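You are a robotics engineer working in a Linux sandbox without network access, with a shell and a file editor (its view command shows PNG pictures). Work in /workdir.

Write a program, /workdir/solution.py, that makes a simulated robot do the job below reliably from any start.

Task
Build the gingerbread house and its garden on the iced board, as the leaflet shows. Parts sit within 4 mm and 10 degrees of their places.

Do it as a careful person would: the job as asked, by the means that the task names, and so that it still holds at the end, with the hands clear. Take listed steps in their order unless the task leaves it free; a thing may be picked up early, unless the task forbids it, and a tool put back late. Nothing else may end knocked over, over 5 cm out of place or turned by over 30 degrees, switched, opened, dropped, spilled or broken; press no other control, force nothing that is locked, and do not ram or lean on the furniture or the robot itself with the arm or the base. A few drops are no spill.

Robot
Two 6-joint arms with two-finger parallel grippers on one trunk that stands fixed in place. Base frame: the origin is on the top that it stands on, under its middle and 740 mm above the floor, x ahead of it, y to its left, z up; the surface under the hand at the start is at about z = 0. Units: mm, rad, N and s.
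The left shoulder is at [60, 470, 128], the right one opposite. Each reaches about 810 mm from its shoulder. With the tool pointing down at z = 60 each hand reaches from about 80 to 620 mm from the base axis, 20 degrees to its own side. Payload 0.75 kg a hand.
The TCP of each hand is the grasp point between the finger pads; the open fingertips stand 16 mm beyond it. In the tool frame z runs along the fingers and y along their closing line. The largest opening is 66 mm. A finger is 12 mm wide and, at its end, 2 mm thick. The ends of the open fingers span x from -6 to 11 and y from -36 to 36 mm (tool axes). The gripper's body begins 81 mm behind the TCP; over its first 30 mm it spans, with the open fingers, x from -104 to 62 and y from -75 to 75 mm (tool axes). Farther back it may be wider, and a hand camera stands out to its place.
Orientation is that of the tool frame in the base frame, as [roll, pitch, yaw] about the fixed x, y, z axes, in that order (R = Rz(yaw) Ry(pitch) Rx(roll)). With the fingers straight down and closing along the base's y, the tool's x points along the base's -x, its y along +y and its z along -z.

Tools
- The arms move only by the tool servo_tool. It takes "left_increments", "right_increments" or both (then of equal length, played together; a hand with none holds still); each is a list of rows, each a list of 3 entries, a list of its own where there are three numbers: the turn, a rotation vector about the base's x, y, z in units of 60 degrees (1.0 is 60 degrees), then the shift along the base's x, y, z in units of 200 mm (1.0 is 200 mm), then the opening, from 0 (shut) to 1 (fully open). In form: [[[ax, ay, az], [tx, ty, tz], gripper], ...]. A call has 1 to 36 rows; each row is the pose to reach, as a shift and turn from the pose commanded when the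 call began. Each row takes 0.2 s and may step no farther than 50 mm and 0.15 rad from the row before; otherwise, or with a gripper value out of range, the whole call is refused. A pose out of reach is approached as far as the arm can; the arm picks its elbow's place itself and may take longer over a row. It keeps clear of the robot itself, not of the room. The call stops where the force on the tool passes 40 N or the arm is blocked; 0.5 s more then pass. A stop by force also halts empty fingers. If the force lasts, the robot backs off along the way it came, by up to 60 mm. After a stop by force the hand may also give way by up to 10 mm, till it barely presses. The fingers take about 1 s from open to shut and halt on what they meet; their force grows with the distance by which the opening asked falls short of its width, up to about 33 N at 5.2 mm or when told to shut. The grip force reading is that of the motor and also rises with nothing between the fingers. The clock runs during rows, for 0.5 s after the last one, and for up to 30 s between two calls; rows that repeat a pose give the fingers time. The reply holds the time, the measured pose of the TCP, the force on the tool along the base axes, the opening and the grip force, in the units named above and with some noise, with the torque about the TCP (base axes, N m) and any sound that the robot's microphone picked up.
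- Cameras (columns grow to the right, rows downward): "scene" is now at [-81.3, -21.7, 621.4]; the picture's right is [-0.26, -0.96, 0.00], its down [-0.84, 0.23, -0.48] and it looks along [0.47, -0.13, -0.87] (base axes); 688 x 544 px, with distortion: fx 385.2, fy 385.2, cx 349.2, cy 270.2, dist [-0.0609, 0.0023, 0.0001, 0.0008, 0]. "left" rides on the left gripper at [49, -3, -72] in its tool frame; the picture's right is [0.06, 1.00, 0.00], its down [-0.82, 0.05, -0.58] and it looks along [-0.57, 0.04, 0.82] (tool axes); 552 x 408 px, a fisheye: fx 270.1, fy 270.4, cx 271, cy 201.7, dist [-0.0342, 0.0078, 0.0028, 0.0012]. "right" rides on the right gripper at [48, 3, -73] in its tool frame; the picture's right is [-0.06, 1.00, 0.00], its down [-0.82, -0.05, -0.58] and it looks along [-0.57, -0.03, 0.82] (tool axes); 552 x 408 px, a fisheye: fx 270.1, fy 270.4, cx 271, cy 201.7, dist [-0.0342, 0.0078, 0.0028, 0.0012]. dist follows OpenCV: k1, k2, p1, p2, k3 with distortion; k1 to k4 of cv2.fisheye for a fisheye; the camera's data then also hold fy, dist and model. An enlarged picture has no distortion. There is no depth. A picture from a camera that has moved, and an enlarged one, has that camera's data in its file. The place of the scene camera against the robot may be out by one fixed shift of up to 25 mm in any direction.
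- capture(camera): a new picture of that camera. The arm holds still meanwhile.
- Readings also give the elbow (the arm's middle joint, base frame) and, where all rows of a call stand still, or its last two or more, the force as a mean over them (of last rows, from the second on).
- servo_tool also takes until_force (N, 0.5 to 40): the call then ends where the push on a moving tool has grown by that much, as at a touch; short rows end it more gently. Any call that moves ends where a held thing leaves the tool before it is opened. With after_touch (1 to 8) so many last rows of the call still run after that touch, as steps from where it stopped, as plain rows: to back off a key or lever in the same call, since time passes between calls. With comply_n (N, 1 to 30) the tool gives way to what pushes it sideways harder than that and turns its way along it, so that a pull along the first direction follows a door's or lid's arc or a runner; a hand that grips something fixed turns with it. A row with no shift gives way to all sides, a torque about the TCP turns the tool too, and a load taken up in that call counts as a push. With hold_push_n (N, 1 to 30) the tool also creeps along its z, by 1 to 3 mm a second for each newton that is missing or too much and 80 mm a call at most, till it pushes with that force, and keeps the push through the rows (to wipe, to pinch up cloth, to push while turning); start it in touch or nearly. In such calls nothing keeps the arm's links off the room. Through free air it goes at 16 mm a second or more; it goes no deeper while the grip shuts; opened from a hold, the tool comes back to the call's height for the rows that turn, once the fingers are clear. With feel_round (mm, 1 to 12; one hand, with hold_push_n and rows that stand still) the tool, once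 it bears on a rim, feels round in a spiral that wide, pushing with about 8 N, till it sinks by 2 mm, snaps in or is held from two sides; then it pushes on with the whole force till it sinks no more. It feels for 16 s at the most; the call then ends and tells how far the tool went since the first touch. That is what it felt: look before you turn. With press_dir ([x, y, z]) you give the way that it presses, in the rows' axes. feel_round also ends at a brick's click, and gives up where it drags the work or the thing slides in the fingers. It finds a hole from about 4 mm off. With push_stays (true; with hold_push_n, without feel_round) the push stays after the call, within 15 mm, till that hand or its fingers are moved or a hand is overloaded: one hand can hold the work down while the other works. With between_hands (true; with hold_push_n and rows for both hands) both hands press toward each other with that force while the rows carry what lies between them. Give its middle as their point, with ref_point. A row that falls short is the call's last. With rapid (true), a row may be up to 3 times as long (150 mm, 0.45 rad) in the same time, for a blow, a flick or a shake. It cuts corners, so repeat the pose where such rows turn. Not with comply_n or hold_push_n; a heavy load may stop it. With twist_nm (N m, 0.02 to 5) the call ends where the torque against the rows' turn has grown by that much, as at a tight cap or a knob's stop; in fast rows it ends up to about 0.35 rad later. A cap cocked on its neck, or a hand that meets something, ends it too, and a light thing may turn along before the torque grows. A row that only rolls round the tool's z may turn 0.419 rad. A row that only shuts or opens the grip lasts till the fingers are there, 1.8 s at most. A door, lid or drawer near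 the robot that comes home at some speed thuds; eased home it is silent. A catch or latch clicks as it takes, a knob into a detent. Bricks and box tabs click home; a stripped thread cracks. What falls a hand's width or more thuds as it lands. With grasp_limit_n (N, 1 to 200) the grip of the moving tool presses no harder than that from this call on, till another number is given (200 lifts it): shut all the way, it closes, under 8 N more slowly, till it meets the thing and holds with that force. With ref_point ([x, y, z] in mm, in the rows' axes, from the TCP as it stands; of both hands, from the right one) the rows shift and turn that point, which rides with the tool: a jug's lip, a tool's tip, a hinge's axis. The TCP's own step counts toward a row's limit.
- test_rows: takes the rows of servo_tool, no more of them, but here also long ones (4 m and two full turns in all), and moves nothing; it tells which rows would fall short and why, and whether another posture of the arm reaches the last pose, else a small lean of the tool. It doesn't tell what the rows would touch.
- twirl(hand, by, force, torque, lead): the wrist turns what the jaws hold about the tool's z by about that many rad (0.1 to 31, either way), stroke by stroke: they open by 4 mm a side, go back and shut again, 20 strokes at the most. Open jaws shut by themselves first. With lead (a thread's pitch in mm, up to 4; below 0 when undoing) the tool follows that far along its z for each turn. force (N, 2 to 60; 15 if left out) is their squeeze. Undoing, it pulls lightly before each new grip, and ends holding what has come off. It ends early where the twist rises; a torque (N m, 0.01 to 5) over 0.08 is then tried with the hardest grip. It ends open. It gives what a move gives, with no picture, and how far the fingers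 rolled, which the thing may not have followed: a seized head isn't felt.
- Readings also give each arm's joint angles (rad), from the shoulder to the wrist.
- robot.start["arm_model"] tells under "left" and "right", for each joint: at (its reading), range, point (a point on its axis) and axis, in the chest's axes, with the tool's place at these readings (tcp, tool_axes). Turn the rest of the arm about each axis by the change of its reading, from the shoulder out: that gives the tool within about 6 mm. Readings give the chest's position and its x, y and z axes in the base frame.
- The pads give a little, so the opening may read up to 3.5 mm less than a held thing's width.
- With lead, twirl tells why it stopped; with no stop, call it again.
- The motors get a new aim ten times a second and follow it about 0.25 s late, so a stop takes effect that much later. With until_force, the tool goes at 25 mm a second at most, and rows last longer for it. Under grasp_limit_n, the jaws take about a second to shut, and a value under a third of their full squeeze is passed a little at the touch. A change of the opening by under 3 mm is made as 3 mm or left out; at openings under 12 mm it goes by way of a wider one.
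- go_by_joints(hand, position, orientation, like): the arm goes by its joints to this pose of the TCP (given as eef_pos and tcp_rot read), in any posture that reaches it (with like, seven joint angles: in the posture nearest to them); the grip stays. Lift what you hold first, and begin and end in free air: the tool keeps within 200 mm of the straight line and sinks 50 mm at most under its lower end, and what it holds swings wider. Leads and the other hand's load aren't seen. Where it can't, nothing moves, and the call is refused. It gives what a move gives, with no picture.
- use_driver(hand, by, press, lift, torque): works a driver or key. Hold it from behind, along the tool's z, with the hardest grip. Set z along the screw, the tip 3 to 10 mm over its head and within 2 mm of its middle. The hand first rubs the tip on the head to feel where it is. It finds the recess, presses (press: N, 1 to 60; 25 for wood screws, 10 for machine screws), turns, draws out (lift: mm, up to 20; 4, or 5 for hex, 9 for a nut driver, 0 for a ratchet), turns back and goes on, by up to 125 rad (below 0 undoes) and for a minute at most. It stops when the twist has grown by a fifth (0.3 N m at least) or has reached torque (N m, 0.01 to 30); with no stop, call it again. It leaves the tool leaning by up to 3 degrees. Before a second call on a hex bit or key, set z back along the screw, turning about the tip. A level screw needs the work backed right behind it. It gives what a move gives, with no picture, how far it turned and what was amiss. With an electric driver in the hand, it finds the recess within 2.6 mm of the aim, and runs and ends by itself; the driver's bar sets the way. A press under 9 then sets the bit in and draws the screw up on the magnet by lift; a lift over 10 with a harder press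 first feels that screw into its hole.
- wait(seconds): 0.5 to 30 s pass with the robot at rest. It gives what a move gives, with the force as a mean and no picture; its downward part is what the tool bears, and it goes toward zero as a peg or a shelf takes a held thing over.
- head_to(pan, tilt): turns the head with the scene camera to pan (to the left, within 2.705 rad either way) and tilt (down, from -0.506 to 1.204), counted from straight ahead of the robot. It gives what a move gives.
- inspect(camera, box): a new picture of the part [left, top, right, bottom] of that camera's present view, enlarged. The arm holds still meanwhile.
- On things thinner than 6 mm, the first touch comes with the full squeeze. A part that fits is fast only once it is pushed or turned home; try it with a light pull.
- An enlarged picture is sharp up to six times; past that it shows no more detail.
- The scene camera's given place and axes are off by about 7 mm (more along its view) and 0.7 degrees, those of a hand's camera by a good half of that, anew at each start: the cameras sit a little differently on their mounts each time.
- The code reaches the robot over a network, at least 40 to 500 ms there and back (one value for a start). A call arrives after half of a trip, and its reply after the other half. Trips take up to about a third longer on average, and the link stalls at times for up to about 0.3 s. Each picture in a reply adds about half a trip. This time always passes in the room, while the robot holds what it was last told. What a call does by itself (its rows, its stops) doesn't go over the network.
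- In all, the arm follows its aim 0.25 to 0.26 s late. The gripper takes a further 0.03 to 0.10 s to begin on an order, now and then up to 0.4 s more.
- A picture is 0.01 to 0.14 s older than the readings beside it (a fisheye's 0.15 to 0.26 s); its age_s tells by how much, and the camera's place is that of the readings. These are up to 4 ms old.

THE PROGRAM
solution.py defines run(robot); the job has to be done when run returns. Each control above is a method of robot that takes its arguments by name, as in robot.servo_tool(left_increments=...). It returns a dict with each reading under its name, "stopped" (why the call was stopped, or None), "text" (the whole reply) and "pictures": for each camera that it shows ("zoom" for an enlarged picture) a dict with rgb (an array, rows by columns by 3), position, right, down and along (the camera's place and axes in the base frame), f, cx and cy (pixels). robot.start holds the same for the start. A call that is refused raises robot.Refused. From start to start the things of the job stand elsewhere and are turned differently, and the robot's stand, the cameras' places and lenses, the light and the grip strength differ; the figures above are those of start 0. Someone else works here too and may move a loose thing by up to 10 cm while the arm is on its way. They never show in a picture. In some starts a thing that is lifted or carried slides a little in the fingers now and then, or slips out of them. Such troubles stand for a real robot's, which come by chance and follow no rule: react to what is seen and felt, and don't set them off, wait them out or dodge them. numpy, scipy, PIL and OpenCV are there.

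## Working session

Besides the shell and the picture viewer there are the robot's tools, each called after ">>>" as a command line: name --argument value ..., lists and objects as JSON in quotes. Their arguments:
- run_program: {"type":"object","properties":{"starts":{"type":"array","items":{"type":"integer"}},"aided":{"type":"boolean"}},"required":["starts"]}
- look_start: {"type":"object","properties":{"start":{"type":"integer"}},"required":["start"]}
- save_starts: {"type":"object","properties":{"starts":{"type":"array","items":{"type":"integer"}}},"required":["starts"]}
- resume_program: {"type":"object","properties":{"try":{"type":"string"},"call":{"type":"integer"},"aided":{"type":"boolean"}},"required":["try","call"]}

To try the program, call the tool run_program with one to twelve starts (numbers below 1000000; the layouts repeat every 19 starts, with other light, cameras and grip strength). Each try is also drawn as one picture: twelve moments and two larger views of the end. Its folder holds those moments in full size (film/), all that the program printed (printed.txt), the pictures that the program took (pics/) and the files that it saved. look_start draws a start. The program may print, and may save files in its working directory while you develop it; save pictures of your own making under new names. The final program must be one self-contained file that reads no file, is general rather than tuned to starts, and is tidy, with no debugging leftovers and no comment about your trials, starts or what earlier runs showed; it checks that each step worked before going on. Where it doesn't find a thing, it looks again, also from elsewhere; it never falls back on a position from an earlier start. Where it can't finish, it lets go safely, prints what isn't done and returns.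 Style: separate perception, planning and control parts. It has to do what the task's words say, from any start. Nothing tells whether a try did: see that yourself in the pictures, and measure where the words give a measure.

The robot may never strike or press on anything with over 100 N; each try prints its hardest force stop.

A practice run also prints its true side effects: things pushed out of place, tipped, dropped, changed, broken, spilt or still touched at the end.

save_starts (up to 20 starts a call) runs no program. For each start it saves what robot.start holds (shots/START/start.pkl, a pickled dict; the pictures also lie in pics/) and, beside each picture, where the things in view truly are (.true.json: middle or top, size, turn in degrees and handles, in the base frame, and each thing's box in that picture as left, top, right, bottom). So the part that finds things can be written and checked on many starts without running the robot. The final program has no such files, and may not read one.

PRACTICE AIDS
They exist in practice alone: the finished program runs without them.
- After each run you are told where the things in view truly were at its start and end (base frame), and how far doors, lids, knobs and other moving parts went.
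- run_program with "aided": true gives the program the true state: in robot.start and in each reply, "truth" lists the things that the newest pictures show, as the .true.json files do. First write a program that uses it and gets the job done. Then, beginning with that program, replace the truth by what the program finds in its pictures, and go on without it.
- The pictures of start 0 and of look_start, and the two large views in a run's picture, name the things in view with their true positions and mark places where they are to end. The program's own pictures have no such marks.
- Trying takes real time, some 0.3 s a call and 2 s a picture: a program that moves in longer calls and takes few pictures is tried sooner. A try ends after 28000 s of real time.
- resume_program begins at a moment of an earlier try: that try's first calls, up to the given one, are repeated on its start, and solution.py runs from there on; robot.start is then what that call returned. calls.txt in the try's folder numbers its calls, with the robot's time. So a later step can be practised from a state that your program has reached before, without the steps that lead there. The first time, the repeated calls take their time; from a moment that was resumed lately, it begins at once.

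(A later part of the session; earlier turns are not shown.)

>>> run_program --starts '[169,170,172,174,175,176,177,178,179,181,192,199]' --aided true

```text
start 169: the program ran to its end; ended at 646 s after 210 calls; force stops 0; side effects: ginger back is still touched; picture: runs/044_start169/film.png
truly, at the start (base frame, mm): iced cake board middle [366.0, -23.0, 11.0], turned -90.0 degrees; window gable middle [504.0, 224.0, 62.0], turned -92.0 degrees; door gable middle [462.0, 225.0, 62.0], turned -92.0 degrees; gingerbread wall middle [378.0, 228.0, 40.0], turned -92.0 degrees; gingerbread wall middle [420.0, 227.0, 40.0], turned -92.0 degrees; gingerbread roof middle [167.0, 203.0, 10.0], turned 119.0 degrees; gingerbread roof middle [213.0, 350.0, 10.0], turned 63.0 degrees; gingerbread chimney middle [412.0, 393.0, 20.0], turned -94.0 degrees; gingerbread tree middle [458.0, -249.0, 50.0], turned -83.0 degrees; gingerbread tree middle [499.0, -244.0, 50.0], turned -83.0 degrees; gingerbread man middle [416.0, -255.0, 44.0], turned -83.0 degrees; sugar snowman middle [201.0, -114.0, 24.0], turned 30.0 degrees; gingerbread fence middle [333.0, -266.0, 29.0], turned -83.0 degrees; gingerbread fence middle [374.0, -260.0, 29.0], turned -83.0 degrees; red gumdrop middle [59.0, -214.0, 9.0], turned 25.0 degrees; red gumdrop middle [358.0, -341.0, 9.0], turned 4.0 degrees
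truly, at the end (base frame, mm): iced cake board middle [366.0, -23.0, 11.0], turned -90.0 degrees; window gable middle [279.0, -484.0, 237.0], turned -8.0 degrees; door gable middle [462.0, 225.0, 62.0], turned -92.0 degrees; gingerbread wall middle [378.0, 228.0, 40.0], turned -92.0 degrees; gingerbread wall middle [420.0, 227.0, 40.0], turned -92.0 degrees; gingerbread roof middle [167.0, 203.0, 10.0], turned 119.0 degrees; gingerbread roof middle [213.0, 350.0, 10.0], turned 63.0 degrees; gingerbread chimney middle [412.0, 393.0, 20.0], turned -94.0 degrees; gingerbread tree middle [458.0, -249.0, 50.0], turned -83.0 degrees; gingerbread tree middle [499.0, -244.0, 50.0], turned -83.0 degrees; gingerbread man middle [416.0, -255.0, 44.0], turned -83.0 degrees; sugar snowman middle [201.0, -114.0, 24.0], turned 30.0 degrees; gingerbread fence middle [333.0, -266.0, 29.0], turned -83.0 degrees; gingerbread fence middle [374.0, -260.0, 29.0], turned -83.0 degrees; red gumdrop middle [59.0, -214.0, 9.0], turned 25.0 degrees; red gumdrop middle [358.0, -341.0, 9.0], turned 4.0 degrees
window gable: the window gable has slid in the fingers
window gable: there is no free way
window gable: there is no free way
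window gable: there is no free way
window gable: there is no free way
window gable: there is no free way
window gable: there is no free way
window gable: there is no free way
window gable: there is no free way
window gable: the window gable can't be brought there
window gable: the window gable can't be brought there
Not done: window gable, left wall, right wall, door gable, left roof, right roof, chimney, left tree, right tree, snowman, man, left red gumdrop, right red gumdrop, left yellow gumdrop, right yellow gumdrop, left green gumdrop, right green gumdrop, left fence, right fence
real 1261 s, robot calls 959 s, cpu 192 s

start 170: the program ran to its end; ended at 1148 s after 728 calls; force stops 0; side effects: none; picture: runs/044_start170/film.png
truly, at the start (base frame, mm): iced cake board middle [364.0, -38.0, 11.0], turned -90.0 degrees; window gable middle [468.0, 225.0, 62.0], turned -87.0 degrees; door gable middle [426.0, 223.0, 62.0], turned -87.0 degrees; gingerbread wall middle [342.0, 219.0, 40.0], turned -87.0 degrees; gingerbread wall middle [384.0, 221.0, 40.0], turned -87.0 degrees; gingerbread roof middle [94.0, 118.0, 10.0], turned 172.0 degrees; gingerbread roof middle [262.0, 359.0, 10.0], turned -116.0 degrees; gingerbread chimney middle [556.0, 262.0, 20.0], turned -13.0 degrees; gingerbread tree middle [439.0, -243.0, 50.0], turned -91.0 degrees; gingerbread tree middle [481.0, -243.0, 50.0], turned -91.0 degrees; gingerbread man middle [397.0, -242.0, 44.0], turned -91.0 degrees; sugar snowman middle [129.0, -270.0, 24.0], turned 116.0 degrees; gingerbread fence middle [313.0, -240.0, 29.0], turned -91.0 degrees; gingerbread fence middle [355.0, -241.0, 29.0], turned -91.0 degrees; red gumdrop middle [200.0, -42.0, 9.0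], turned 23.0 degrees; red gumdrop middle [208.0, -181.0, 9.0], turned -113.0 degrees
truly, at the end (base frame, mm): iced cake board middle [364.0, -38.0, 11.0], turned -90.0 degrees; window gable middle [457.0, -39.0, 66.0], turned -90.0 degrees; door gable middle [370.0, -37.0, 66.0], turned -90.0 degrees; gingerbread wall middle [413.0, 5.0, 44.0], turned 0.0 degrees; gingerbread wall middle [413.0, -81.0, 44.0], turned 0.0 degrees; gingerbread roof middle [413.0, -78.0, 98.0], turned -91.0 degrees; gingerbread roof middle [414.0, 1.0, 98.0], turned -91.0 degrees; gingerbread chimney middle [415.0, -38.0, 135.0], turned -91.0 degrees; gingerbread tree middle [414.0, -138.0, 54.0], turned -90.0 degrees; gingerbread tree middle [415.0, 62.0, 54.0], turned -90.0 degrees; gingerbread man middle [322.0, 51.0, 48.0], turned 90.0 degrees; sugar snowman middle [322.0, -125.0, 38.0], turned -66.0 degrees; gingerbread fence middle [270.0, -125.0, 33.0], turned -90.0 degrees; gingerbread fence middle [271.0, 49.0, 33.0], turned 90.0 degrees; red gumdrop middle [337.0, -65.0, 23.0], turned -127.0 degrees; red gumdrop middle [339.0, -13.0, 23.0], turned -8.0 degrees
left red gumdrop: the red gumdrop isn't where it was
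The house and its garden are built.
real 2116 s, robot calls 1803 s, cpu 194 s

start 172: the program ran to its end; ended at 1305 s after 679 calls; force stops 0; side effects: none; picture: runs/044_start172/film.png
truly, at the start (base frame, mm): iced cake board middle [398.0, -47.0, 11.0], turned -90.0 degrees; window gable middle [483.0, 204.0, 62.0], turned -78.0 degrees; door gable middle [442.0, 195.0, 62.0], turned -78.0 degrees; gingerbread wall middle [360.0, 177.0, 40.0], turned -78.0 degrees; gingerbread wall middle [401.0, 186.0, 40.0], turned -78.0 degrees; gingerbread roof middle [191.0, -132.0, 10.0], turned 154.0 degrees; gingerbread roof middle [181.0, 314.0, 10.0], turned -61.0 degrees; gingerbread chimney middle [121.0, 200.0, 20.0], turned -14.0 degrees; gingerbread tree middle [433.0, -241.0, 50.0], turned -88.0 degrees; gingerbread tree middle [475.0, -240.0, 50.0], turned -88.0 degrees; gingerbread man middle [391.0, -243.0, 44.0], turned -88.0 degrees; sugar snowman middle [266.0, -324.0, 24.0], turned -36.0 degrees; gingerbread fence middle [307.0, -245.0, 29.0], turned -88.0 degrees; gingerbread fence middle [349.0, -244.0, 29.0], turned -88.0 degrees; red gumdrop middle [138.0, -349.0, 9.0], turned -56.0 degrees; red gumdrop middle [214.0, 50.0, 9.0], turned 180.0 degrees
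truly, at the end (base frame, mm): iced cake board middle [399.0, -47.0, 11.0], turned -90.0 degrees; window gable middle [492.0, -47.0, 66.0], turned -90.0 degrees; door gable middle [405.0, -47.0, 66.0], turned -90.0 degrees; gingerbread wall middle [448.0, -3.0, 44.0], turned 180.0 degrees; gingerbread wall middle [448.0, -90.0, 44.0], turned 0.0 degrees; gingerbread roof middle [449.0, -87.0, 98.0], turned -90.0 degrees; gingerbread roof middle [447.0, -8.0, 98.0], turned -90.0 degrees; gingerbread chimney middle [450.0, -47.0, 135.0], turned 90.0 degrees; gingerbread tree middle [448.0, -149.0, 54.0], turned -90.0 degrees; gingerbread tree middle [448.0, 54.0, 54.0], turned -90.0 degrees; gingerbread man middle [356.0, 41.0, 48.0], turned 90.0 degrees; sugar snowman middle [357.0, -136.0, 38.0], turned -125.0 degrees; gingerbread fence middle [305.0, 42.0, 33.0], turned 90.0 degrees; gingerbread fence middle [305.0, -136.0, 33.0], turned -90.0 degrees; red gumdrop middle [373.0, -73.0, 23.0], turned 96.0 degrees; red gumdrop middle [372.0, -20.0, 23.0], turned 45.0 degrees
The house and its garden are built.
real 2188 s, robot calls 1913 s, cpu 168 s

start 174: the program ran to its end; ended at 1296 s after 772 calls; force stops 0; side effects: none; picture: runs/044_start174/film.png
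truly, at the start (base frame, mm): iced cake board middle [391.0, -45.0, 11.0], turned -89.0 degrees; window gable middle [491.0, 224.0, 62.0], turned -97.0 degrees; door gable middle [449.0, 230.0, 62.0], turned -97.0 degrees; gingerbread wall middle [366.0, 240.0, 40.0], turned -97.0 degrees; gingerbread wall middle [407.0, 235.0, 40.0], turned -97.0 degrees; gingerbread roof middle [376.0, 380.0, 10.0], turned 107.0 degrees; gingerbread roof middle [199.0, 347.0, 10.0], turned 160.0 degrees; gingerbread chimney middle [591.0, 287.0, 20.0], turned -115.0 degrees; gingerbread tree middle [462.0, -269.0, 50.0], turned -89.0 degrees; gingerbread tree middle [504.0, -268.0, 50.0], turned -89.0 degrees; gingerbread man middle [420.0, -270.0, 44.0], turned -89.0 degrees; sugar snowman middle [219.0, -222.0, 24.0], turned -90.0 degrees; gingerbread fence middle [336.0, -271.0, 29.0], turned -89.0 degrees; gingerbread fence middle [378.0, -271.0, 29.0], turned -89.0 degrees; red gumdrop middle [153.0, -86.0, 9.0], turned 67.0 degrees; red gumdrop middle [200.0, -392.0, 9.0], turned 78.0 degrees
truly, at the end (base frame, mm): iced cake board middle [391.0, -44.0, 11.0], turned -89.0 degrees; window gable middle [484.0, -44.0, 66.0], turned -89.0 degrees; door gable middle [397.0, -45.0, 66.0], turned 91.0 degrees; gingerbread wall middle [440.0, -1.0, 44.0], turned -179.0 degrees; gingerbread wall middle [441.0, -88.0, 44.0], turned 1.0 degrees; gingerbread roof middle [442.0, -5.0, 98.0], turned 90.0 degrees; gingerbread roof middle [443.0, -84.0, 98.0], turned 90.0 degrees; gingerbread chimney middle [442.0, -44.0, 135.0], turned 90.0 degrees; gingerbread tree middle [441.0, -146.0, 54.0], turned -90.0 degrees; gingerbread tree middle [440.0, 57.0, 54.0], turned -89.0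 degrees; gingerbread man middle [349.0, 42.0, 48.0], turned 90.0 degrees; sugar snowman middle [349.0, -133.0, 38.0], turned 172.0 degrees; gingerbread fence middle [298.0, -133.0, 33.0], turned -89.0 degrees; gingerbread fence middle [297.0, 42.0, 33.0], turned 91.0 degrees; red gumdrop middle [365.0, -19.0, 23.0], turned -34.0 degrees; red gumdrop middle [366.0, -71.0, 23.0], turned -167.0 degrees
man: the man has slid in the fingers
The house and its garden are built.
real 2364 s, robot calls 2033 s, cpu 225 s

start 175: the program ran to its end; ended at 1454 s after 690 calls; force stops 0; side effects: none; picture: runs/044_start175/film.png
truly, at the start (base frame, mm): iced cake board middle [358.0, -37.0, 11.0], turned -89.0 degrees; window gable middle [490.0, 249.0, 62.0], turned -76.0 degrees; door gable middle [449.0, 239.0, 62.0], turned -76.0 degrees; gingerbread wall middle [367.0, 219.0, 40.0], turned -76.0 degrees; gingerbread wall middle [408.0, 229.0, 40.0], turned -76.0 degrees; gingerbread roof middle [128.0, 112.0, 10.0], turned -178.0 degrees; gingerbread roof middle [136.0, 300.0, 10.0], turned 150.0 degrees; gingerbread chimney middle [295.0, 199.0, 20.0], turned 0.0 degrees; gingerbread tree middle [460.0, -235.0, 50.0], turned -90.0 degrees; gingerbread tree middle [502.0, -235.0, 50.0], turned -90.0 degrees; gingerbread man middle [418.0, -235.0, 44.0], turned -90.0 degrees; sugar snowman middle [152.0, -325.0, 24.0], turned 146.0 degrees; gingerbread fence middle [334.0, -235.0, 29.0], turned -90.0 degrees; gingerbread fence middle [376.0, -235.0, 29.0], turned -90.0 degrees; red gumdrop middle [389.0, -391.0, 9.0], turned -17.0 degrees; red gumdrop middle [426.0, -330.0, 9.0], turned 17.0 degrees
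truly, at the end (base frame, mm): iced cake board middle [358.0, -37.0, 11.0], turned -89.0 degrees; window gable middle [451.0, -36.0, 66.0], turned -89.0 degrees; door gable middle [364.0, -37.0, 66.0], turned 91.0 degrees; gingerbread wall middle [407.0, 7.0, 44.0], turned -179.0 degrees; gingerbread wall middle [408.0, -80.0, 44.0], turned 1.0 degrees; gingerbread roof middle [407.0, -76.0, 98.0], turned -89.0 degrees; gingerbread roof middle [407.0, 3.0, 98.0], turned 91.0 degrees; gingerbread chimney middle [408.0, -36.0, 135.0], turned 91.0 degrees; gingerbread tree middle [406.0, 63.0, 54.0], turned -89.0 degrees; gingerbread tree middle [409.0, -137.0, 54.0], turned -90.0 degrees; gingerbread man middle [314.0, 51.0, 48.0], turned 91.0 degrees; sugar snowman middle [317.0, -125.0, 38.0], turned -123.0 degrees; gingerbread fence middle [265.0, -126.0, 33.0], turned -89.0 degrees; gingerbread fence middle [263.0, 50.0, 33.0], turned -89.0 degrees; red gumdrop middle [333.0, -63.0, 23.0], turned 13.0 degrees; red gumdrop middle [330.0, -12.0, 23.0], turned 161.0 degrees
The house and its garden are built.
real 2414 s, robot calls 2166 s, cpu 166 s

start 176: the program ran to its end; ended at 1303 s after 696 calls; force stops 0; side effects: none; picture: runs/044_start176/film.png
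truly, at the start (base frame, mm): iced cake board middle [391.0, -83.0, 11.0], turned -87.0 degrees; window gable middle [488.0, 159.0, 62.0], turned -82.0 degrees; door gable middle [446.0, 153.0, 62.0], turned -82.0 degrees; gingerbread wall middle [363.0, 141.0, 40.0], turned -82.0 degrees; gingerbread wall middle [404.0, 147.0, 40.0], turned -82.0 degrees; gingerbread roof middle [150.0, 84.0, 10.0], turned -174.0 degrees; gingerbread roof middle [381.0, 317.0, 10.0], turned 14.0 degrees; gingerbread chimney middle [275.0, 141.0, 20.0], turned 140.0 degrees; gingerbread tree middle [431.0, -287.0, 50.0], turned -92.0 degrees; gingerbread tree middle [473.0, -289.0, 50.0], turned -92.0 degrees; gingerbread man middle [390.0, -285.0, 44.0], turned -92.0 degrees; sugar snowman middle [308.0, -381.0, 24.0], turned -6.0 degrees; gingerbread fence middle [306.0, -282.0, 29.0], turned -92.0 degrees; gingerbread fence middle [348.0, -283.0, 29.0], turned -92.0 degrees; red gumdrop middle [199.0, -24.0, 9.0], turned 21.0 degrees; red gumdrop middle [226.0, -74.0, 9.0], turned -62.0 degrees
truly, at the end (base frame, mm): iced cake board middle [391.0, -83.0, 11.0], turned -87.0 degrees; window gable middle [485.0, -78.0, 66.0], turned -87.0 degrees; door gable middle [398.0, -83.0, 66.0], turned -87.0 degrees; gingerbread wall middle [438.0, -38.0, 44.0], turned 3.0 degrees; gingerbread wall middle [444.0, -123.0, 44.0], turned -177.0 degrees; gingerbread roof middle [442.0, -120.0, 98.0], turned -87.0 degrees; gingerbread roof middle [440.0, -41.0, 98.0], turned 93.0 degrees; gingerbread chimney middle [442.0, -81.0, 135.0], turned -87.0 degrees; gingerbread tree middle [446.0, -182.0, 54.0], turned -87.0 degrees; gingerbread tree middle [436.0, 20.0, 54.0], turned -87.0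 degrees; gingerbread man middle [345.0, 3.0, 48.0], turned -87.0 degrees; sugar snowman middle [354.0, -174.0, 38.0], turned -87.0 degrees; gingerbread fence middle [293.0, 0.0, 33.0], turned 93.0 degrees; gingerbread fence middle [302.0, -175.0, 33.0], turned -87.0 degrees; red gumdrop middle [363.0, -59.0, 23.0], turned -111.0 degrees; red gumdrop middle [365.0, -110.0, 23.0], turned 119.0 degrees
left roof: the roof isn't where it was
The house and its garden are built.
real 2282 s, robot calls 2031 s, cpu 175 s

start 177: the program ran to its end; ended at 1263 s after 691 calls; force stops 0; side effects: none; picture: runs/044_start177/film.png
truly, at the start (base frame, mm): iced cake board middle [376.0, -37.0, 11.0], turned -86.0 degrees; window gable middle [452.0, 223.0, 62.0], turned -101.0 degrees; door gable middle [411.0, 231.0, 62.0], turned -101.0 degrees; gingerbread wall middle [329.0, 246.0, 40.0], turned -101.0 degrees; gingerbread wall middle [370.0, 238.0, 40.0], turned -101.0 degrees; gingerbread roof middle [125.0, 68.0, 10.0], turned 96.0 degrees; gingerbread roof middle [222.0, 318.0, 10.0], turned -15.0 degrees; gingerbread chimney middle [478.0, 357.0, 20.0], turned 60.0 degrees; gingerbread tree middle [460.0, -235.0, 50.0], turned -90.0 degrees; gingerbread tree middle [502.0, -235.0, 50.0], turned -90.0 degrees; gingerbread man middle [418.0, -235.0, 44.0], turned -90.0 degrees; sugar snowman middle [154.0, -144.0, 24.0], turned -167.0 degrees; gingerbread fence middle [334.0, -235.0, 29.0], turned -90.0 degrees; gingerbread fence middle [376.0, -235.0, 29.0], turned -90.0 degrees; red gumdrop middle [134.0, -317.0, 9.0], turned -133.0 degrees; red gumdrop middle [213.0, -107.0, 9.0], turned -100.0 degrees
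truly, at the end (base frame, mm): iced cake board middle [376.0, -37.0, 11.0], turned -86.0 degrees; window gable middle [470.0, -31.0, 66.0], turned 94.0 degrees; door gable middle [384.0, -37.0, 66.0], turned 94.0 degrees; gingerbread wall middle [423.0, 9.0, 44.0], turned -176.0 degrees; gingerbread wall middle [429.0, -77.0, 44.0], turned -176.0 degrees; gingerbread roof middle [429.0, -73.0, 98.0], turned -86.0 degrees; gingerbread roof middle [423.0, 6.0, 98.0], turned -86.0 degrees; gingerbread chimney middle [426.0, -34.0, 135.0], turned -86.0 degrees; gingerbread tree middle [419.0, 67.0, 54.0], turned -86.0 degrees; gingerbread tree middle [433.0, -134.0, 54.0], turned -86.0 degrees; gingerbread man middle [328.0, 46.0, 48.0], turned 94.0 degrees; sugar snowman middle [340.0, -128.0, 38.0], turned 49.0 degrees; gingerbread fence middle [277.0, 44.0, 33.0], turned -86.0 degrees; gingerbread fence middle [288.0, -132.0, 33.0], turned 94.0 degrees; red gumdrop middle [353.0, -65.0, 23.0], turned 42.0 degrees; red gumdrop middle [348.0, -14.0, 23.0], turned 177.0 degrees
snowman: the snowman isn't where it was
The house and its garden are built.
real 2169 s, robot calls 1894 s, cpu 179 s

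start 178: the program ran to its end; ended at 1116 s after 671 calls; force stops 0; side effects: none; picture: runs/044_start178/film.png
truly, at the start (base frame, mm): iced cake board middle [369.0, 20.0, 11.0], turned -93.0 degrees; window gable middle [414.0, 292.0, 62.0], turned -73.0 degrees; door gable middle [373.0, 281.0, 62.0], turned -73.0 degrees; gingerbread wall middle [293.0, 257.0, 40.0], turned -73.0 degrees; gingerbread wall middle [333.0, 269.0, 40.0], turned -73.0 degrees; gingerbread roof middle [130.0, 97.0, 10.0], turned -4.0 degrees; gingerbread roof middle [76.0, 247.0, 10.0], turned -31.0 degrees; gingerbread chimney middle [266.0, 457.0, 20.0], turned 19.0 degrees; gingerbread tree middle [406.0, -216.0, 50.0], turned -95.0 degrees; gingerbread tree middle [448.0, -220.0, 50.0], turned -95.0 degrees; gingerbread man middle [364.0, -213.0, 44.0], turned -95.0 degrees; sugar snowman middle [114.0, -42.0, 24.0], turned -115.0 degrees; gingerbread fence middle [281.0, -206.0, 29.0], turned -95.0 degrees; gingerbread fence middle [323.0, -209.0, 29.0], turned -95.0 degrees; red gumdrop middle [217.0, -131.0, 9.0], turned 85.0 degrees; red gumdrop middle [331.0, -337.0, 9.0], turned -45.0 degrees
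truly, at the end (base frame, mm): iced cake board middle [369.0, 20.0, 11.0], turned -93.0 degrees; window gable middle [463.0, 15.0, 66.0], turned -94.0 degrees; door gable middle [375.0, 20.0, 66.0], turned -93.0 degrees; gingerbread wall middle [420.0, 60.0, 44.0], turned 177.0 degrees; gingerbread wall middle [416.0, -27.0, 44.0], turned 177.0 degrees; gingerbread roof middle [423.0, 57.0, 98.0], turned -93.0 degrees; gingerbread roof middle [418.0, -22.0, 98.0], turned 87.0 degrees; gingerbread chimney middle [419.0, 17.0, 135.0], turned -93.0 degrees; gingerbread tree middle [426.0, 118.0, 54.0], turned 87.0 degrees; gingerbread tree middle [413.0, -83.0, 54.0], turned -94.0 degrees; gingerbread man middle [332.0, 111.0, 48.0], turned 87.0 degrees; sugar snowman middle [322.0, -64.0, 38.0], turned 65.0 degrees; gingerbread fence middle [281.0, 115.0, 33.0], turned 87.0 degrees; gingerbread fence middle [271.0, -62.0, 33.0], turned -93.0 degrees; red gumdrop middle [344.0, 47.0, 23.0], turned -139.0 degrees; red gumdrop middle [341.0, -4.0, 23.0], turned 27.0 degrees
The house and its garden are built.
real 2059 s, robot calls 1805 s, cpu 164 s

start 179: the program ran to its end; ended at 1443 s after 728 calls; force stops 0; side effects: none; picture: runs/044_start179/film.png
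truly, at the start (base frame, mm): iced cake board middle [368.0, -36.0, 11.0], turned -92.0 degrees; window gable middle [484.0, 223.0, 62.0], turned -82.0 degrees; door gable middle [442.0, 218.0, 62.0], turned -82.0 degrees; gingerbread wall middle [359.0, 206.0, 40.0], turned -82.0 degrees; gingerbread wall middle [401.0, 212.0, 40.0], turned -82.0 degrees; gingerbread roof middle [241.0, 166.0, 10.0], turned -79.0 degrees; gingerbread roof middle [199.0, 359.0, 10.0], turned 155.0 degrees; gingerbread chimney middle [391.0, 369.0, 20.0], turned 159.0 degrees; gingerbread tree middle [395.0, -242.0, 50.0], turned -90.0 degrees; gingerbread tree middle [437.0, -242.0, 50.0], turned -90.0 degrees; gingerbread man middle [353.0, -242.0, 44.0], turned -90.0 degrees; sugar snowman middle [399.0, -379.0, 24.0], turned 116.0 degrees; gingerbread fence middle [269.0, -242.0, 29.0], turned -90.0 degrees; gingerbread fence middle [311.0, -242.0, 29.0], turned -90.0 degrees; red gumdrop middle [207.0, 59.0, 9.0], turned -149.0 degrees; red gumdrop middle [178.0, -113.0, 9.0], turned 76.0 degrees
truly, at the end (base frame, mm): iced cake board middle [368.0, -36.0, 11.0], turned -92.0 degrees; window gable middle [461.0, -39.0, 66.0], turned -92.0 degrees; door gable middle [374.0, -35.0, 66.0], turned -92.0 degrees; gingerbread wall middle [419.0, 5.0, 44.0], turned -2.0 degrees; gingerbread wall middle [416.0, -82.0, 44.0], turned -2.0 degrees; gingerbread roof middle [417.0, -77.0, 98.0], turned 88.0 degrees; gingerbread roof middle [419.0, 2.0, 98.0], turned 88.0 degrees; gingerbread chimney middle [418.0, -37.0, 135.0], turned -92.0 degrees; gingerbread tree middle [416.0, -138.0, 54.0], turned 88.0 degrees; gingerbread tree middle [421.0, 63.0, 54.0], turned -92.0 degrees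; gingerbread man middle [329.0, 54.0, 48.0], turned 88.0 degrees; sugar snowman middle [324.0, -123.0, 38.0], turned -105.0 degrees; gingerbread fence middle [271.0, -120.0, 33.0], turned -92.0 degrees; gingerbread fence middle [277.0, 55.0, 33.0], turned -92.0 degrees; red gumdrop middle [340.0, -62.0, 23.0], turned 118.0 degrees; red gumdrop middle [342.0, -10.0, 23.0], turned -79.0 degrees
left wall: the wall has slid in the fingers
right tree: the tree has slid in the fingers
man: the man has slid in the fingers
The house and its garden are built.
real 2443 s, robot calls 2127 s, cpu 211 s

start 181: the program ran to its end; ended at 1101 s after 702 calls; force stops 0; side effects: none; picture: runs/044_start181/film.png
truly, at the start (base frame, mm): iced cake board middle [405.0, -33.0, 11.0], turned -89.0 degrees; window gable middle [444.0, 201.0, 62.0], turned -88.0 degrees; door gable middle [402.0, 200.0, 62.0], turned -88.0 degrees; gingerbread wall middle [318.0, 198.0, 40.0], turned -88.0 degrees; gingerbread wall middle [360.0, 199.0, 40.0], turned -88.0 degrees; gingerbread roof middle [175.0, -23.0, 10.0], turned -157.0 degrees; gingerbread roof middle [115.0, 238.0, 10.0], turned -139.0 degrees; gingerbread chimney middle [240.0, 185.0, 20.0], turned -139.0 degrees; gingerbread tree middle [429.0, -246.0, 50.0], turned -89.0 degrees; gingerbread tree middle [471.0, -245.0, 50.0], turned -89.0 degrees; gingerbread man middle [387.0, -246.0, 44.0], turned -89.0 degrees; sugar snowman middle [205.0, -391.0, 24.0], turned 111.0 degrees; gingerbread fence middle [303.0, -248.0, 29.0], turned -89.0 degrees; gingerbread fence middle [345.0, -247.0, 29.0], turned -89.0 degrees; red gumdrop middle [354.0, -377.0, 9.0], turned 85.0 degrees; red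 gumdrop middle [259.0, -195.0, 9.0], turned -81.0 degrees
truly, at the end (base frame, mm): iced cake board middle [405.0, -33.0, 11.0], turned -89.0 degrees; window gable middle [498.0, -31.0, 66.0], turned -89.0 degrees; door gable middle [412.0, -33.0, 66.0], turned -89.0 degrees; gingerbread wall middle [455.0, 12.0, 44.0], turned 0.0 degrees; gingerbread wall middle [455.0, -76.0, 44.0], turned -180.0 degrees; gingerbread roof middle [455.0, -72.0, 98.0], turned -89.0 degrees; gingerbread roof middle [455.0, 8.0, 98.0], turned 91.0 degrees; gingerbread chimney middle [455.0, -32.0, 135.0], turned -89.0 degrees; gingerbread tree middle [456.0, -132.0, 54.0], turned -89.0 degrees; gingerbread tree middle [454.0, 69.0, 54.0], turned -89.0 degrees; gingerbread man middle [363.0, 56.0, 48.0], turned 91.0 degrees; sugar snowman middle [365.0, -122.0, 38.0], turned -129.0 degrees; gingerbread fence middle [310.0, 55.0, 33.0], turned 91.0 degrees; gingerbread fence middle [311.0, -121.0, 33.0], turned -89.0 degrees; red gumdrop middle [378.0, -8.0, 23.0], turned -135.0 degrees; red gumdrop middle [379.0, -59.0, 23.0], turned 70.0 degrees
right red gumdrop: the red gumdrop isn't where it was
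The house and its garden are built.
real 1988 s, robot calls 1724 s, cpu 175 s

start 192: the program ran to its end; ended at 1409 s after 796 calls; force stops 0; side effects: none; picture: runs/044_start192/film.png
truly, at the start (base frame, mm): iced cake board middle [194.0, -145.0, 11.0], turned -93.0 degrees; window gable middle [463.0, 84.0, 62.0], turned -84.0 degrees; door gable middle [422.0, 79.0, 62.0], turned -84.0 degrees; gingerbread wall middle [338.0, 70.0, 40.0], turned -84.0 degrees; gingerbread wall middle [380.0, 75.0, 40.0], turned -84.0 degrees; gingerbread roof middle [413.0, 237.0, 10.0], turned -5.0 degrees; gingerbread roof middle [78.0, 129.0, 10.0], turned -86.0 degrees; gingerbread chimney middle [293.0, 258.0, 20.0], turned -70.0 degrees; gingerbread tree middle [459.0, -352.0, 50.0], turned -96.0 degrees; gingerbread tree middle [501.0, -356.0, 50.0], turned -96.0 degrees; gingerbread man middle [418.0, -347.0, 44.0], turned -96.0 degrees; sugar snowman middle [436.0, -206.0, 24.0], turned 97.0 degrees; gingerbread fence middle [334.0, -338.0, 29.0], turned -96.0 degrees; gingerbread fence middle [376.0, -343.0, 29.0], turned -96.0 degrees; red gumdrop middle [182.0, -319.0, 9.0], turned -10.0 degrees; red gumdrop middle [422.0, -58.0, 9.0], turned -92.0 degrees
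truly, at the end (base frame, mm): iced cake board middle [222.0, -144.0, 11.0], turned -93.0 degrees; window gable middle [315.0, -150.0, 66.0], turned -93.0 degrees; door gable middle [228.0, -145.0, 66.0], turned -93.0 degrees; gingerbread wall middle [274.0, -103.0, 44.0], turned 177.0 degrees; gingerbread wall middle [270.0, -190.0, 44.0], turned 177.0 degrees; gingerbread roof middle [272.0, -108.0, 98.0], turned 87.0 degrees; gingerbread roof middle [271.0, -187.0, 98.0], turned 87.0 degrees; gingerbread chimney middle [273.0, -147.0, 135.0], turned 87.0 degrees; gingerbread tree middle [277.0, -45.0, 54.0], turned 87.0 degrees; gingerbread tree middle [267.0, -247.0, 54.0], turned -92.0 degrees; gingerbread man middle [185.0, -54.0, 48.0], turned -93.0 degrees; sugar snowman middle [176.0, -229.0, 38.0], turned 15.0 degrees; gingerbread fence middle [132.0, -51.0, 33.0], turned 87.0 degrees; gingerbread fence middle [124.0, -227.0, 33.0], turned -93.0 degrees; red gumdrop middle [198.0, -118.0, 23.0], turned -156.0 degrees; red gumdrop middle [195.0, -170.0, 23.0], turned 87.0 degrees
board: the snowman isn't where it was
The house and its garden are built.
real 2425 s, robot calls 2055 s, cpu 246 s

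start 199: the program ran to its end; ended at 1565 s after 829 calls; force stops 0; side effects: none; picture: runs/044_start199/film.png
truly, at the start (base frame, mm): iced cake board middle [209.0, -47.0, 11.0], turned -91.0 degrees; window gable middle [493.0, 217.0, 62.0], turned -97.0 degrees; door gable middle [451.0, 222.0, 62.0], turned -97.0 degrees; gingerbread wall middle [368.0, 232.0, 40.0], turned -97.0 degrees; gingerbread wall middle [409.0, 227.0, 40.0], turned -97.0 degrees; gingerbread roof middle [240.0, 159.0, 10.0], turned -101.0 degrees; gingerbread roof middle [255.0, 323.0, 10.0], turned -114.0 degrees; gingerbread chimney middle [449.0, 370.0, 20.0], turned -7.0 degrees; gingerbread tree middle [460.0, -235.0, 50.0], turned -90.0 degrees; gingerbread tree middle [502.0, -235.0, 50.0], turned -90.0 degrees; gingerbread man middle [418.0, -235.0, 44.0], turned -90.0 degrees; sugar snowman middle [432.0, -24.0, 24.0], turned 88.0 degrees; gingerbread fence middle [334.0, -235.0, 29.0], turned -90.0 degrees; gingerbread fence middle [376.0, -235.0, 29.0], turned -90.0 degrees; red gumdrop middle [354.0, 26.0, 9.0], turned -7.0 degrees; red gumdrop middle [287.0, -302.0, 9.0], turned -14.0 degrees
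truly, at the end (base frame, mm): iced cake board middle [234.0, -47.0, 11.0], turned -91.0 degrees; window gable middle [328.0, -49.0, 66.0], turned -91.0 degrees; door gable middle [241.0, -47.0, 66.0], turned -91.0 degrees; gingerbread wall middle [285.0, -5.0, 44.0], turned -1.0 degrees; gingerbread wall middle [283.0, -91.0, 44.0], turned -1.0 degrees; gingerbread roof middle [285.0, -88.0, 98.0], turned 88.0 degrees; gingerbread roof middle [286.0, -9.0, 98.0], turned -92.0 degrees; gingerbread chimney middle [286.0, -48.0, 135.0], turned 88.0 degrees; gingerbread tree middle [287.0, 53.0, 54.0], turned -91.0 degrees; gingerbread tree middle [283.0, -148.0, 54.0], turned -91.0 degrees; gingerbread man middle [194.0, 41.0, 48.0], turned -91.0 degrees; sugar snowman middle [192.0, -135.0, 38.0], turned 0.0 degrees; gingerbread fence middle [143.0, 44.0, 33.0], turned 89.0 degrees; gingerbread fence middle [139.0, -134.0, 33.0], turned -91.0 degrees; red gumdrop middle [207.0, -73.0, 23.0], turned 44.0 degrees; red gumdrop middle [209.0, -20.0, 23.0], turned -154.0 degrees
The house and its garden are built.
real 2598 s, robot calls 2244 s, cpu 250 s
```

```bash
cd /workdir; n=$(grep -n "step window" runs/044_start169/log.txt | head -1 | cut -d: -f1); sed -n "$n,+62p" runs/044_start169/log.txt | sed -e 's/  */ /g' | grep -v " seek " | cut -c1-200; tail -12 runs/044_start169/log.txt | sed -e 's/  */ /g'| grep -v " seek " | cut -c1-160; ls runs/044_start169/state | sort -n | tr '\n' ' '; cat src/20_kinematics.py | sed -n 1,100p
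```

```text
 291 c81 step window gable
 291 c81 plan window gable left seat 0.27 [ 3.9 -0. 94.8 -3. -0. 0.8] 35
 297 c82 confirm window gable True [ 0. 0.4 -0. 0.4 0.1 0. ] #32 351/357
 307 c85 locate window gable True [-0.2 -0.9 0. -0.8 -0.1 -0.2] corr [ 0. -0.2 0. 0.1 -0. -0. ] #33 65/76 ERR [ 0.4 1.7 -1. ] tilt 0/0
 310 c86 settle left [-0.2 0.4 -0.1 -0.1 0. -0.1]
 315 c88 gripped window gable 5.70 6.80 [-0.1 0.5 0.7 -0.2 -0. -0. ]
 346 c94 board [ 0.1 -0.1 -0.1 -0. 0. 0. ] corr [ 0.1 -0.2 0.3 -0. -0. -0. ] #34 630/638 | 484/818
 347 c94 locate window gable True [-5. -0.8 -4.7 -0.7 3.2 0.1] corr [ 0.3 -1.1 1. -0. -0.1 -0. ] #35 30/36 | 496/510 28/38 12/12 ERR [-0.3 0.1 0.5] tilt 3/3
 PRINT window gable: the window gable has slid in the fingers
 363 c96 step window gable
 407 c100 locate window gable True [-0.6 -0.8 -7.8 -0.2 0.1 0.3] corr [ 0.4 0.1 0.2 -0.2 -0. 0.3] #36 137/148 | 500/535 44/50 41/43 ERR [ 0.3 -0.6 -0.2] tilt 45/46
 407 c100 plan window gable left hand 3.10 [ 3.4 -0.2 107.1 -3. 0. 0.7] 35
 435 c104 locate window gable True [-0.2 -0.6 -0.1 -0.3 -0.1 0.3] corr [ 0.5 -0.4 0.2 -0.1 -0.1 0.1] #37 55/55 | 506/516 45/46 7/7 ERR [ 1.1 -0.7 -0.8] tilt 0/0
 PRINT window gable: there is no free way
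 447 c106 step window gable
 475 c110 locate window gable True [-7.1 -0.4 -1.7 -0.2 4. 0.4] corr [ 0.2 -0. 0.4 -0.2 -0.2 0.3] #38 113/123 | 509/545 36/38 44/45 ERR [-0.2 -1.4 -0.3] tilt 45/46
 475 c110 plan window gable left hand 3.10 [ 3.2 -0.2 109.4 -3.1 0. 0.6] 35
 503 c114 locate window gable True [-0.6 0.5 -0.4 0.2 0.4 -0.2] corr [ 0.2 -0.3 0.2 -0.1 -0. 0.2] #39 121/126 | 511/516 23/24 0/0 ERR [ 0.7 -1.1 -1. ] tilt 1/1
 PRINT window gable: there is no free way
 517 c116 step window gable
 545 c120 locate window gable True [ 0.6 -0. 0.3 0.1 -0.4 0. ] corr [ 0.2 0.1 0.4 -0.1 -0.2 0.3] #40 125/135 | 521/545 36/40 42/44 ERR [ 0.8 -1.5 -0.3] tilt 45/46
 546 c120 plan window gable left hand 3.39 [ 3.1 -0.1 109.5 -3.1 0. 0.6] 35
 576 c124 locate window gable True [-0.2 -0.1 -0.1 -0.2 -0. -0.2] corr [ 0.6 -0.5 0.1 -0.2 -0.1 0.1] #41 35/37 | 513/523 41/41 10/10 ERR [ 1.2 -0.5 -0.4] tilt 0/1
 PRINT window gable: there is no free way
 590 c126 step window gable
 620 c130 locate window gable True [0.3 0.3 0.2 0.3 0. 0.1] corr [ 0.3 0.1 0.3 -0.1 -0.1 0.3] #42 132/141 | 525/545 35/35 42/44 ERR [ 0.5 -2.3 -0. ] tilt 46/46
 620 c130 plan window gable left hand 3.43 [ 3. -0.1 109.5 -3.1 0. 0.6] 35
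 648 c134 locate window gable True [-0.6 0.2 -0.2 0. 0.4 -0.1] corr [ 0.1 0. -0. -0.1 -0. 0.2] #43 122/131 | 501/508 19/19 0/0 ERR [-0. -1.5 -1.1] tilt 0/1
 PRINT window gable: there is no free way
 661 c136 step window gable
 700 c140 locate window gable True [-3.9 0.4 -4.1 0.3 2. -0.2] corr [ 0.4 -0.2 0.9 -0.1 -0.2 0.3] #44 135/140 | 531/564 30/32 46/48 ERR [-0. -1.7 -0.2] tilt 46/47
 700 c140 plan window gable left hand 3.80 [ 2.8 -0.2 114. -3.1 0. 0.6] 35
 729 c144 locate window gable True [ 1. -1. -2.6 -0.6 -0.5 0.1] corr [ 0. -0.8 0.6 -0.3 0.1 0.1] #45 64/66 | 536/548 48/53 13/13 ERR [ 0.3 -0.2 -0.8] tilt 1/1
 PRINT window gable: there is no free way
 744 c146 step window gable
 776 c150 locate window gable True [ 0.2 -0.2 -0.4 -0.1 -0.2 0.2] corr [ 0.4 0.1 0.5 -0.1 -0.2 0.3] #46 121/128 | 524/563 26/27 45/48 ERR [ 0.7 -1.7 -0.4] tilt 45/46
 776 c150 plan window gable left hand 3.85 [ 3.1 -0.3 116.9 -3.1 0. 0.6] 35
 806 c154 locate window gable True [-0.9 -0.1 -0.3 -0.1 0.4 -0.1] corr [ 0.6 0.2 -0.1 -0.1 -0. 0.2] #47 119/122 | 533/543 25/27 0/0 ERR [ 0.5 -1.2 -1.6] tilt 0/0
 PRINT window gable: there is no free way
 821 c156 step window gable
 851 c160 locate window gable True [ 0.9 -0.4 0.3 -0.2 -0.4 0.2] corr [ 0.4 0.1 0.4 -0.1 -0.2 0.3] #48 110/120 | 519/569 25/26 48/49 ERR [ 0.4 -2.1 -0. ] tilt 45/46
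 851 c160 plan window gable left hand 3.90 [ 3. -0.4 116.9 -3.1 0. 0.6] 35
 882 c164 locate window gable True [-0.3 -0.3 -0.5 -0.3 0.1 -0.1] corr [ 0.6 -0.5 0.2 -0.2 0. 0.1] #49 35/36 | 534/545 58/58 14/14 ERR [ 1.1 -1.2 -1.1] tilt 0/0
 PRINT window gable: there is no free way
 897 c166 step window gable
 928 c170 locate window gable True [ 0.3 -0.1 0.5 0. -0.1 0.3] corr [ 0.5 0.1 0.6 -0.1 -0.2 0.3] #50 102/114 | 530/566 27/27 48/49 ERR [ 0.2 -1.4 -0.1] tilt 45/46
1107 c197 confirm board True [-0. -0. -0.1 -0. -0. -0. ] #55 744/746
1109 c197 step window gable
1145 c201 locate window gable True [-0.8 -0.4 2.3 -0.3 0.3 -0. ] corr [ 0.7 0. 0.7 0. 0.2 -0.1] #56 85/92 | 458/532 22/31 67/68 ERR [ 0.9 -0.4 -0.5] tilt 45/46
 PRINT window gable: the window gable can't be brought there
1178 c203 step window gable
1223 c207 locate window gable True [-0.2 0.1 -0. 0. 0.1 0.1] corr [ 0.5 0. 0.7 0. 0.2 -0.1] #57 81/93 | 449/525 29/32 67/68 ERR [ 0.8 -0.2 -0.5] tilt 46/46
 PRINT window gable: the window gable can't be brought there
 PRINT Not done: window gable, left wall, right wall, door gable, left roof, right roof, chimney, left tree, right tree, snowman, man, left red gumdrop, right r
 PRINT real 1261 s, robot calls 959 s, cpu 192 s
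81.pkl 96.pkl 106.pkl 116.pkl 126.pkl 136.pkl 146.pkl 156.pkl 166.pkl 176.pkl 197.pkl 203.pkl 

# ======================================================================================================================
# The arm's kinematics. Joints: waist, shoulder, elbow, forearm roll, wrist pitch, wrist roll.
# ======================================================================================================================

UPPER_ARM, FOREARM, TOOL = np.array([59.55, 0.0, 300.0]), 300.0, 199.85
JOINT_LOW = np.array([-1.33, -1.7, 0.50, -2.9, 0.25, -2.95])
JOINT_HIGH = np.array([1.13, 1.15, 3.0, 2.9, 2.1, 2.95])
TOOL_DOWN = turn(y=np.pi)


def about(axis, angles):
    """Rotation matrices about y (axis 1) or z (axis 2)."""
    i, j = (axis + 1) % 3, (axis + 2) % 3
    matrices = np.zeros((*np.shape(angles), 3, 3))
    matrices[..., axis, axis] = 1
    matrices[..., i, i] = matrices[..., j, j] = np.cos(angles)
    matrices[..., j, i] = np.sin(angles)
    matrices[..., i, j] = -np.sin(angles)
    return matrices


class Linkage:
    """The nominal arm. Its methods take one set of joint angles or one pose, or an array of them."""

    def __init__(self, shoulder):
        self.shoulder, self.low, self.high = np.array(shoulder, float), JOINT_LOW.copy(), JOINT_HIGH.copy()
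        if self.shoulder[1] < 0:
            self.low[0], self.high[0] = -JOINT_HIGH[0], -JOINT_LOW[0]

    def room(self, joints):
        """How far the joint that is nearest to a limit is from it; below zero the pose is out of reach."""
        return np.minimum(joints - self.low, self.high - joints).min(-1)

    def links(self, joints):
        """The joints' axes, the elbow, the wrist and the tool's pose."""
        waist = about(2, joints[..., 0])
        upper = waist @ about(1, joints[..., 1])
        fore = upper @ about(1, joints[..., 2])
        rolled = fore @ about(2, joints[..., 3])
        tool = np.zeros((*joints.shape[:-1], 4, 4))
        tool[..., :3, :3] = rolled @ about(1, joints[..., 4]) @ about(2, joints[..., 5])
        elbow = self.shoulder + upper @ UPPER_ARM
        wrist = elbow + FOREARM * fore[..., 2]
        tool[..., :3, 3], tool[..., 3, 3] = wrist + TOOL * tool[..., :3, 2], 1
        axes = [waist[..., 2], upper[..., 1], fore[..., 1], fore[..., 2], rolled[..., 1], tool[..., :3, 2]]
        return np.stack(axes, -2), elbow, wrist, tool

    def tool(self, joints):
        return self.links(joints)[3]

    def jacobian(self, joints):
        """The tool's twist, in its own axes, for each joint's turn."""
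        axes, elbow, wrist, tool = self.links(joints)
        levers = tool[:3, 3] - np.array([self.shoulder, self.shoulder, elbow, wrist, wrist, wrist])
        return np.c_[np.cross(axes, levers) @ tool[:3, :3], axes @ tool[:3, :3]].T

    def loads(self, joints):
        """The weight that each joint bears, as a share of the most that it can come to."""
        axes, elbow, wrist, tool = self.links(joints)
        hand = 0.85 * (70 * tool[..., :3, 2] - 8 * tool[..., :3, 0])
        fore = hand + 1.275 * (wrist - elbow)
        whole = fore + 2.23 * (elbow - self.shoulder)
        moments = np.stack([whole, whole, fore, hand, hand, hand], -2)
        return (moments[..., 0] * axes[..., 1] - moments[..., 1] * axes[..., 0]) / [1, 1100, 440, 60, 60, 60]

    def joints(self, tool):
        """The joint angles for a tool pose, with the elbow up and the wrist pitched forward."""
        reach = tool[..., :3, 3] - TOOL * tool[..., :3, 2] - self.shoulder
        upper, lean = np.linalg.norm(UPPER_ARM), np.arctan2(UPPER_ARM[0], UPPER_ARM[2])
        bend = np.arccos(np.clip(((reach ** 2).sum(-1) - upper ** 2 - FOREARM ** 2) / (2 * upper * FOREARM), -1, 1))
        waist = np.arctan2(reach[..., 1], reach[..., 0])
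        shoulder = (np.arctan2(np.hypot(reach[..., 0], reach[..., 1]), reach[..., 2]) - lean
                    - np.arctan2(FOREARM * np.sin(bend), upper + FOREARM * np.cos(bend)))
        rest = about(1, -shoulder - bend - lean) @ about(2, -waist) @ tool[..., :3, :3]
        return np.stack([waist, shoulder, bend + lean, np.arctan2(rest[..., 1, 2], rest[..., 0, 2]),
                         np.arccos(np.clip(rest[..., 2, 2], -1, 1)), np.arctan2(rest[..., 2, 1], -rest[..., 2, 0])], -1)

    def confined(self, joints, start, margin=0.0):
        """Joint angles near a start, kept within their limits. An arm that would be too straight reaches less far."""
        low, high = np.minimum(self.low + margin, start), np.maximum(self.high - margin, start)
        joints = start + (joints - start + np.pi) % (2 * np.pi) - np.pi
        return np.clip(joints + np.maximum(low[2] - joints[..., 2:3], 0) * (0, -0.5, 1, 0, -0.5, 0), low, high)

    def raised(self, joints, heights, aside=(0, 0)):
        """The joint angles with the tool higher by each height, drawn in or tilted where the joints' limits ask it."""
        tool, farthest = shift(*aside) @ self.tool(joints), 590.0
        reach = tool[:3, 3] - TOOL * tool[:3, 2] - self.shoulder
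        outward = np.hypot(*reach[:2])
        possible = np.sqrt(np.maximum(max(farthest, np.linalg.norm(reach)) ** 2 - (reach[2] + heights) ** 2, 0))
        steps = np.c_[np.outer(np.minimum(possible / outward - 1, 0), reach[:2]), heights]
        return self.confined(self.joints(np.array([shift(*step) for step in steps]) @ tool), joints, 0.02)


class ArmModel:
    """Where the tool truly is at given readings: the nominal arm, with errors that are learnt from pictures.

    The errors are the joints' offsets, their sag under load, and a twist of the arm's foot about the shoulder.
    """
```

```bash
cd /workdir; ls; wc -l src/*.py; ls runs/044_start169 runs/044_start169/state
```

```text
build.sh
dev
final_v1.py
lg.sh
mont.py
pics
runs
shots
show.py
solution.py
src
src_bak1
src_bak10
src_bak2
src_bak3
src_bak4
src_bak5
src_bak6
src_bak7
src_bak8
src_bak9
start0
v
   134 src/00_head.py
   224 src/10_shapes.py
   143 src/20_kinematics.py
   334 src/30_vision.py
   366 src/35_search.py
   429 src/40_planning.py
    38 src/55_eye.py
   217 src/60_control.py
   565 src/70_job.py
  2450 total
runs/044_start169:
calls.txt
film
film.png
fits
log.txt
pics
printed.txt
shots
solution.py
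state
truth.pkl

runs/044_start169/state:
106.pkl
116.pkl
126.pkl
136.pkl
146.pkl
156.pkl
166.pkl
176.pkl
197.pkl
203.pkl
81.pkl
96.pkl
```

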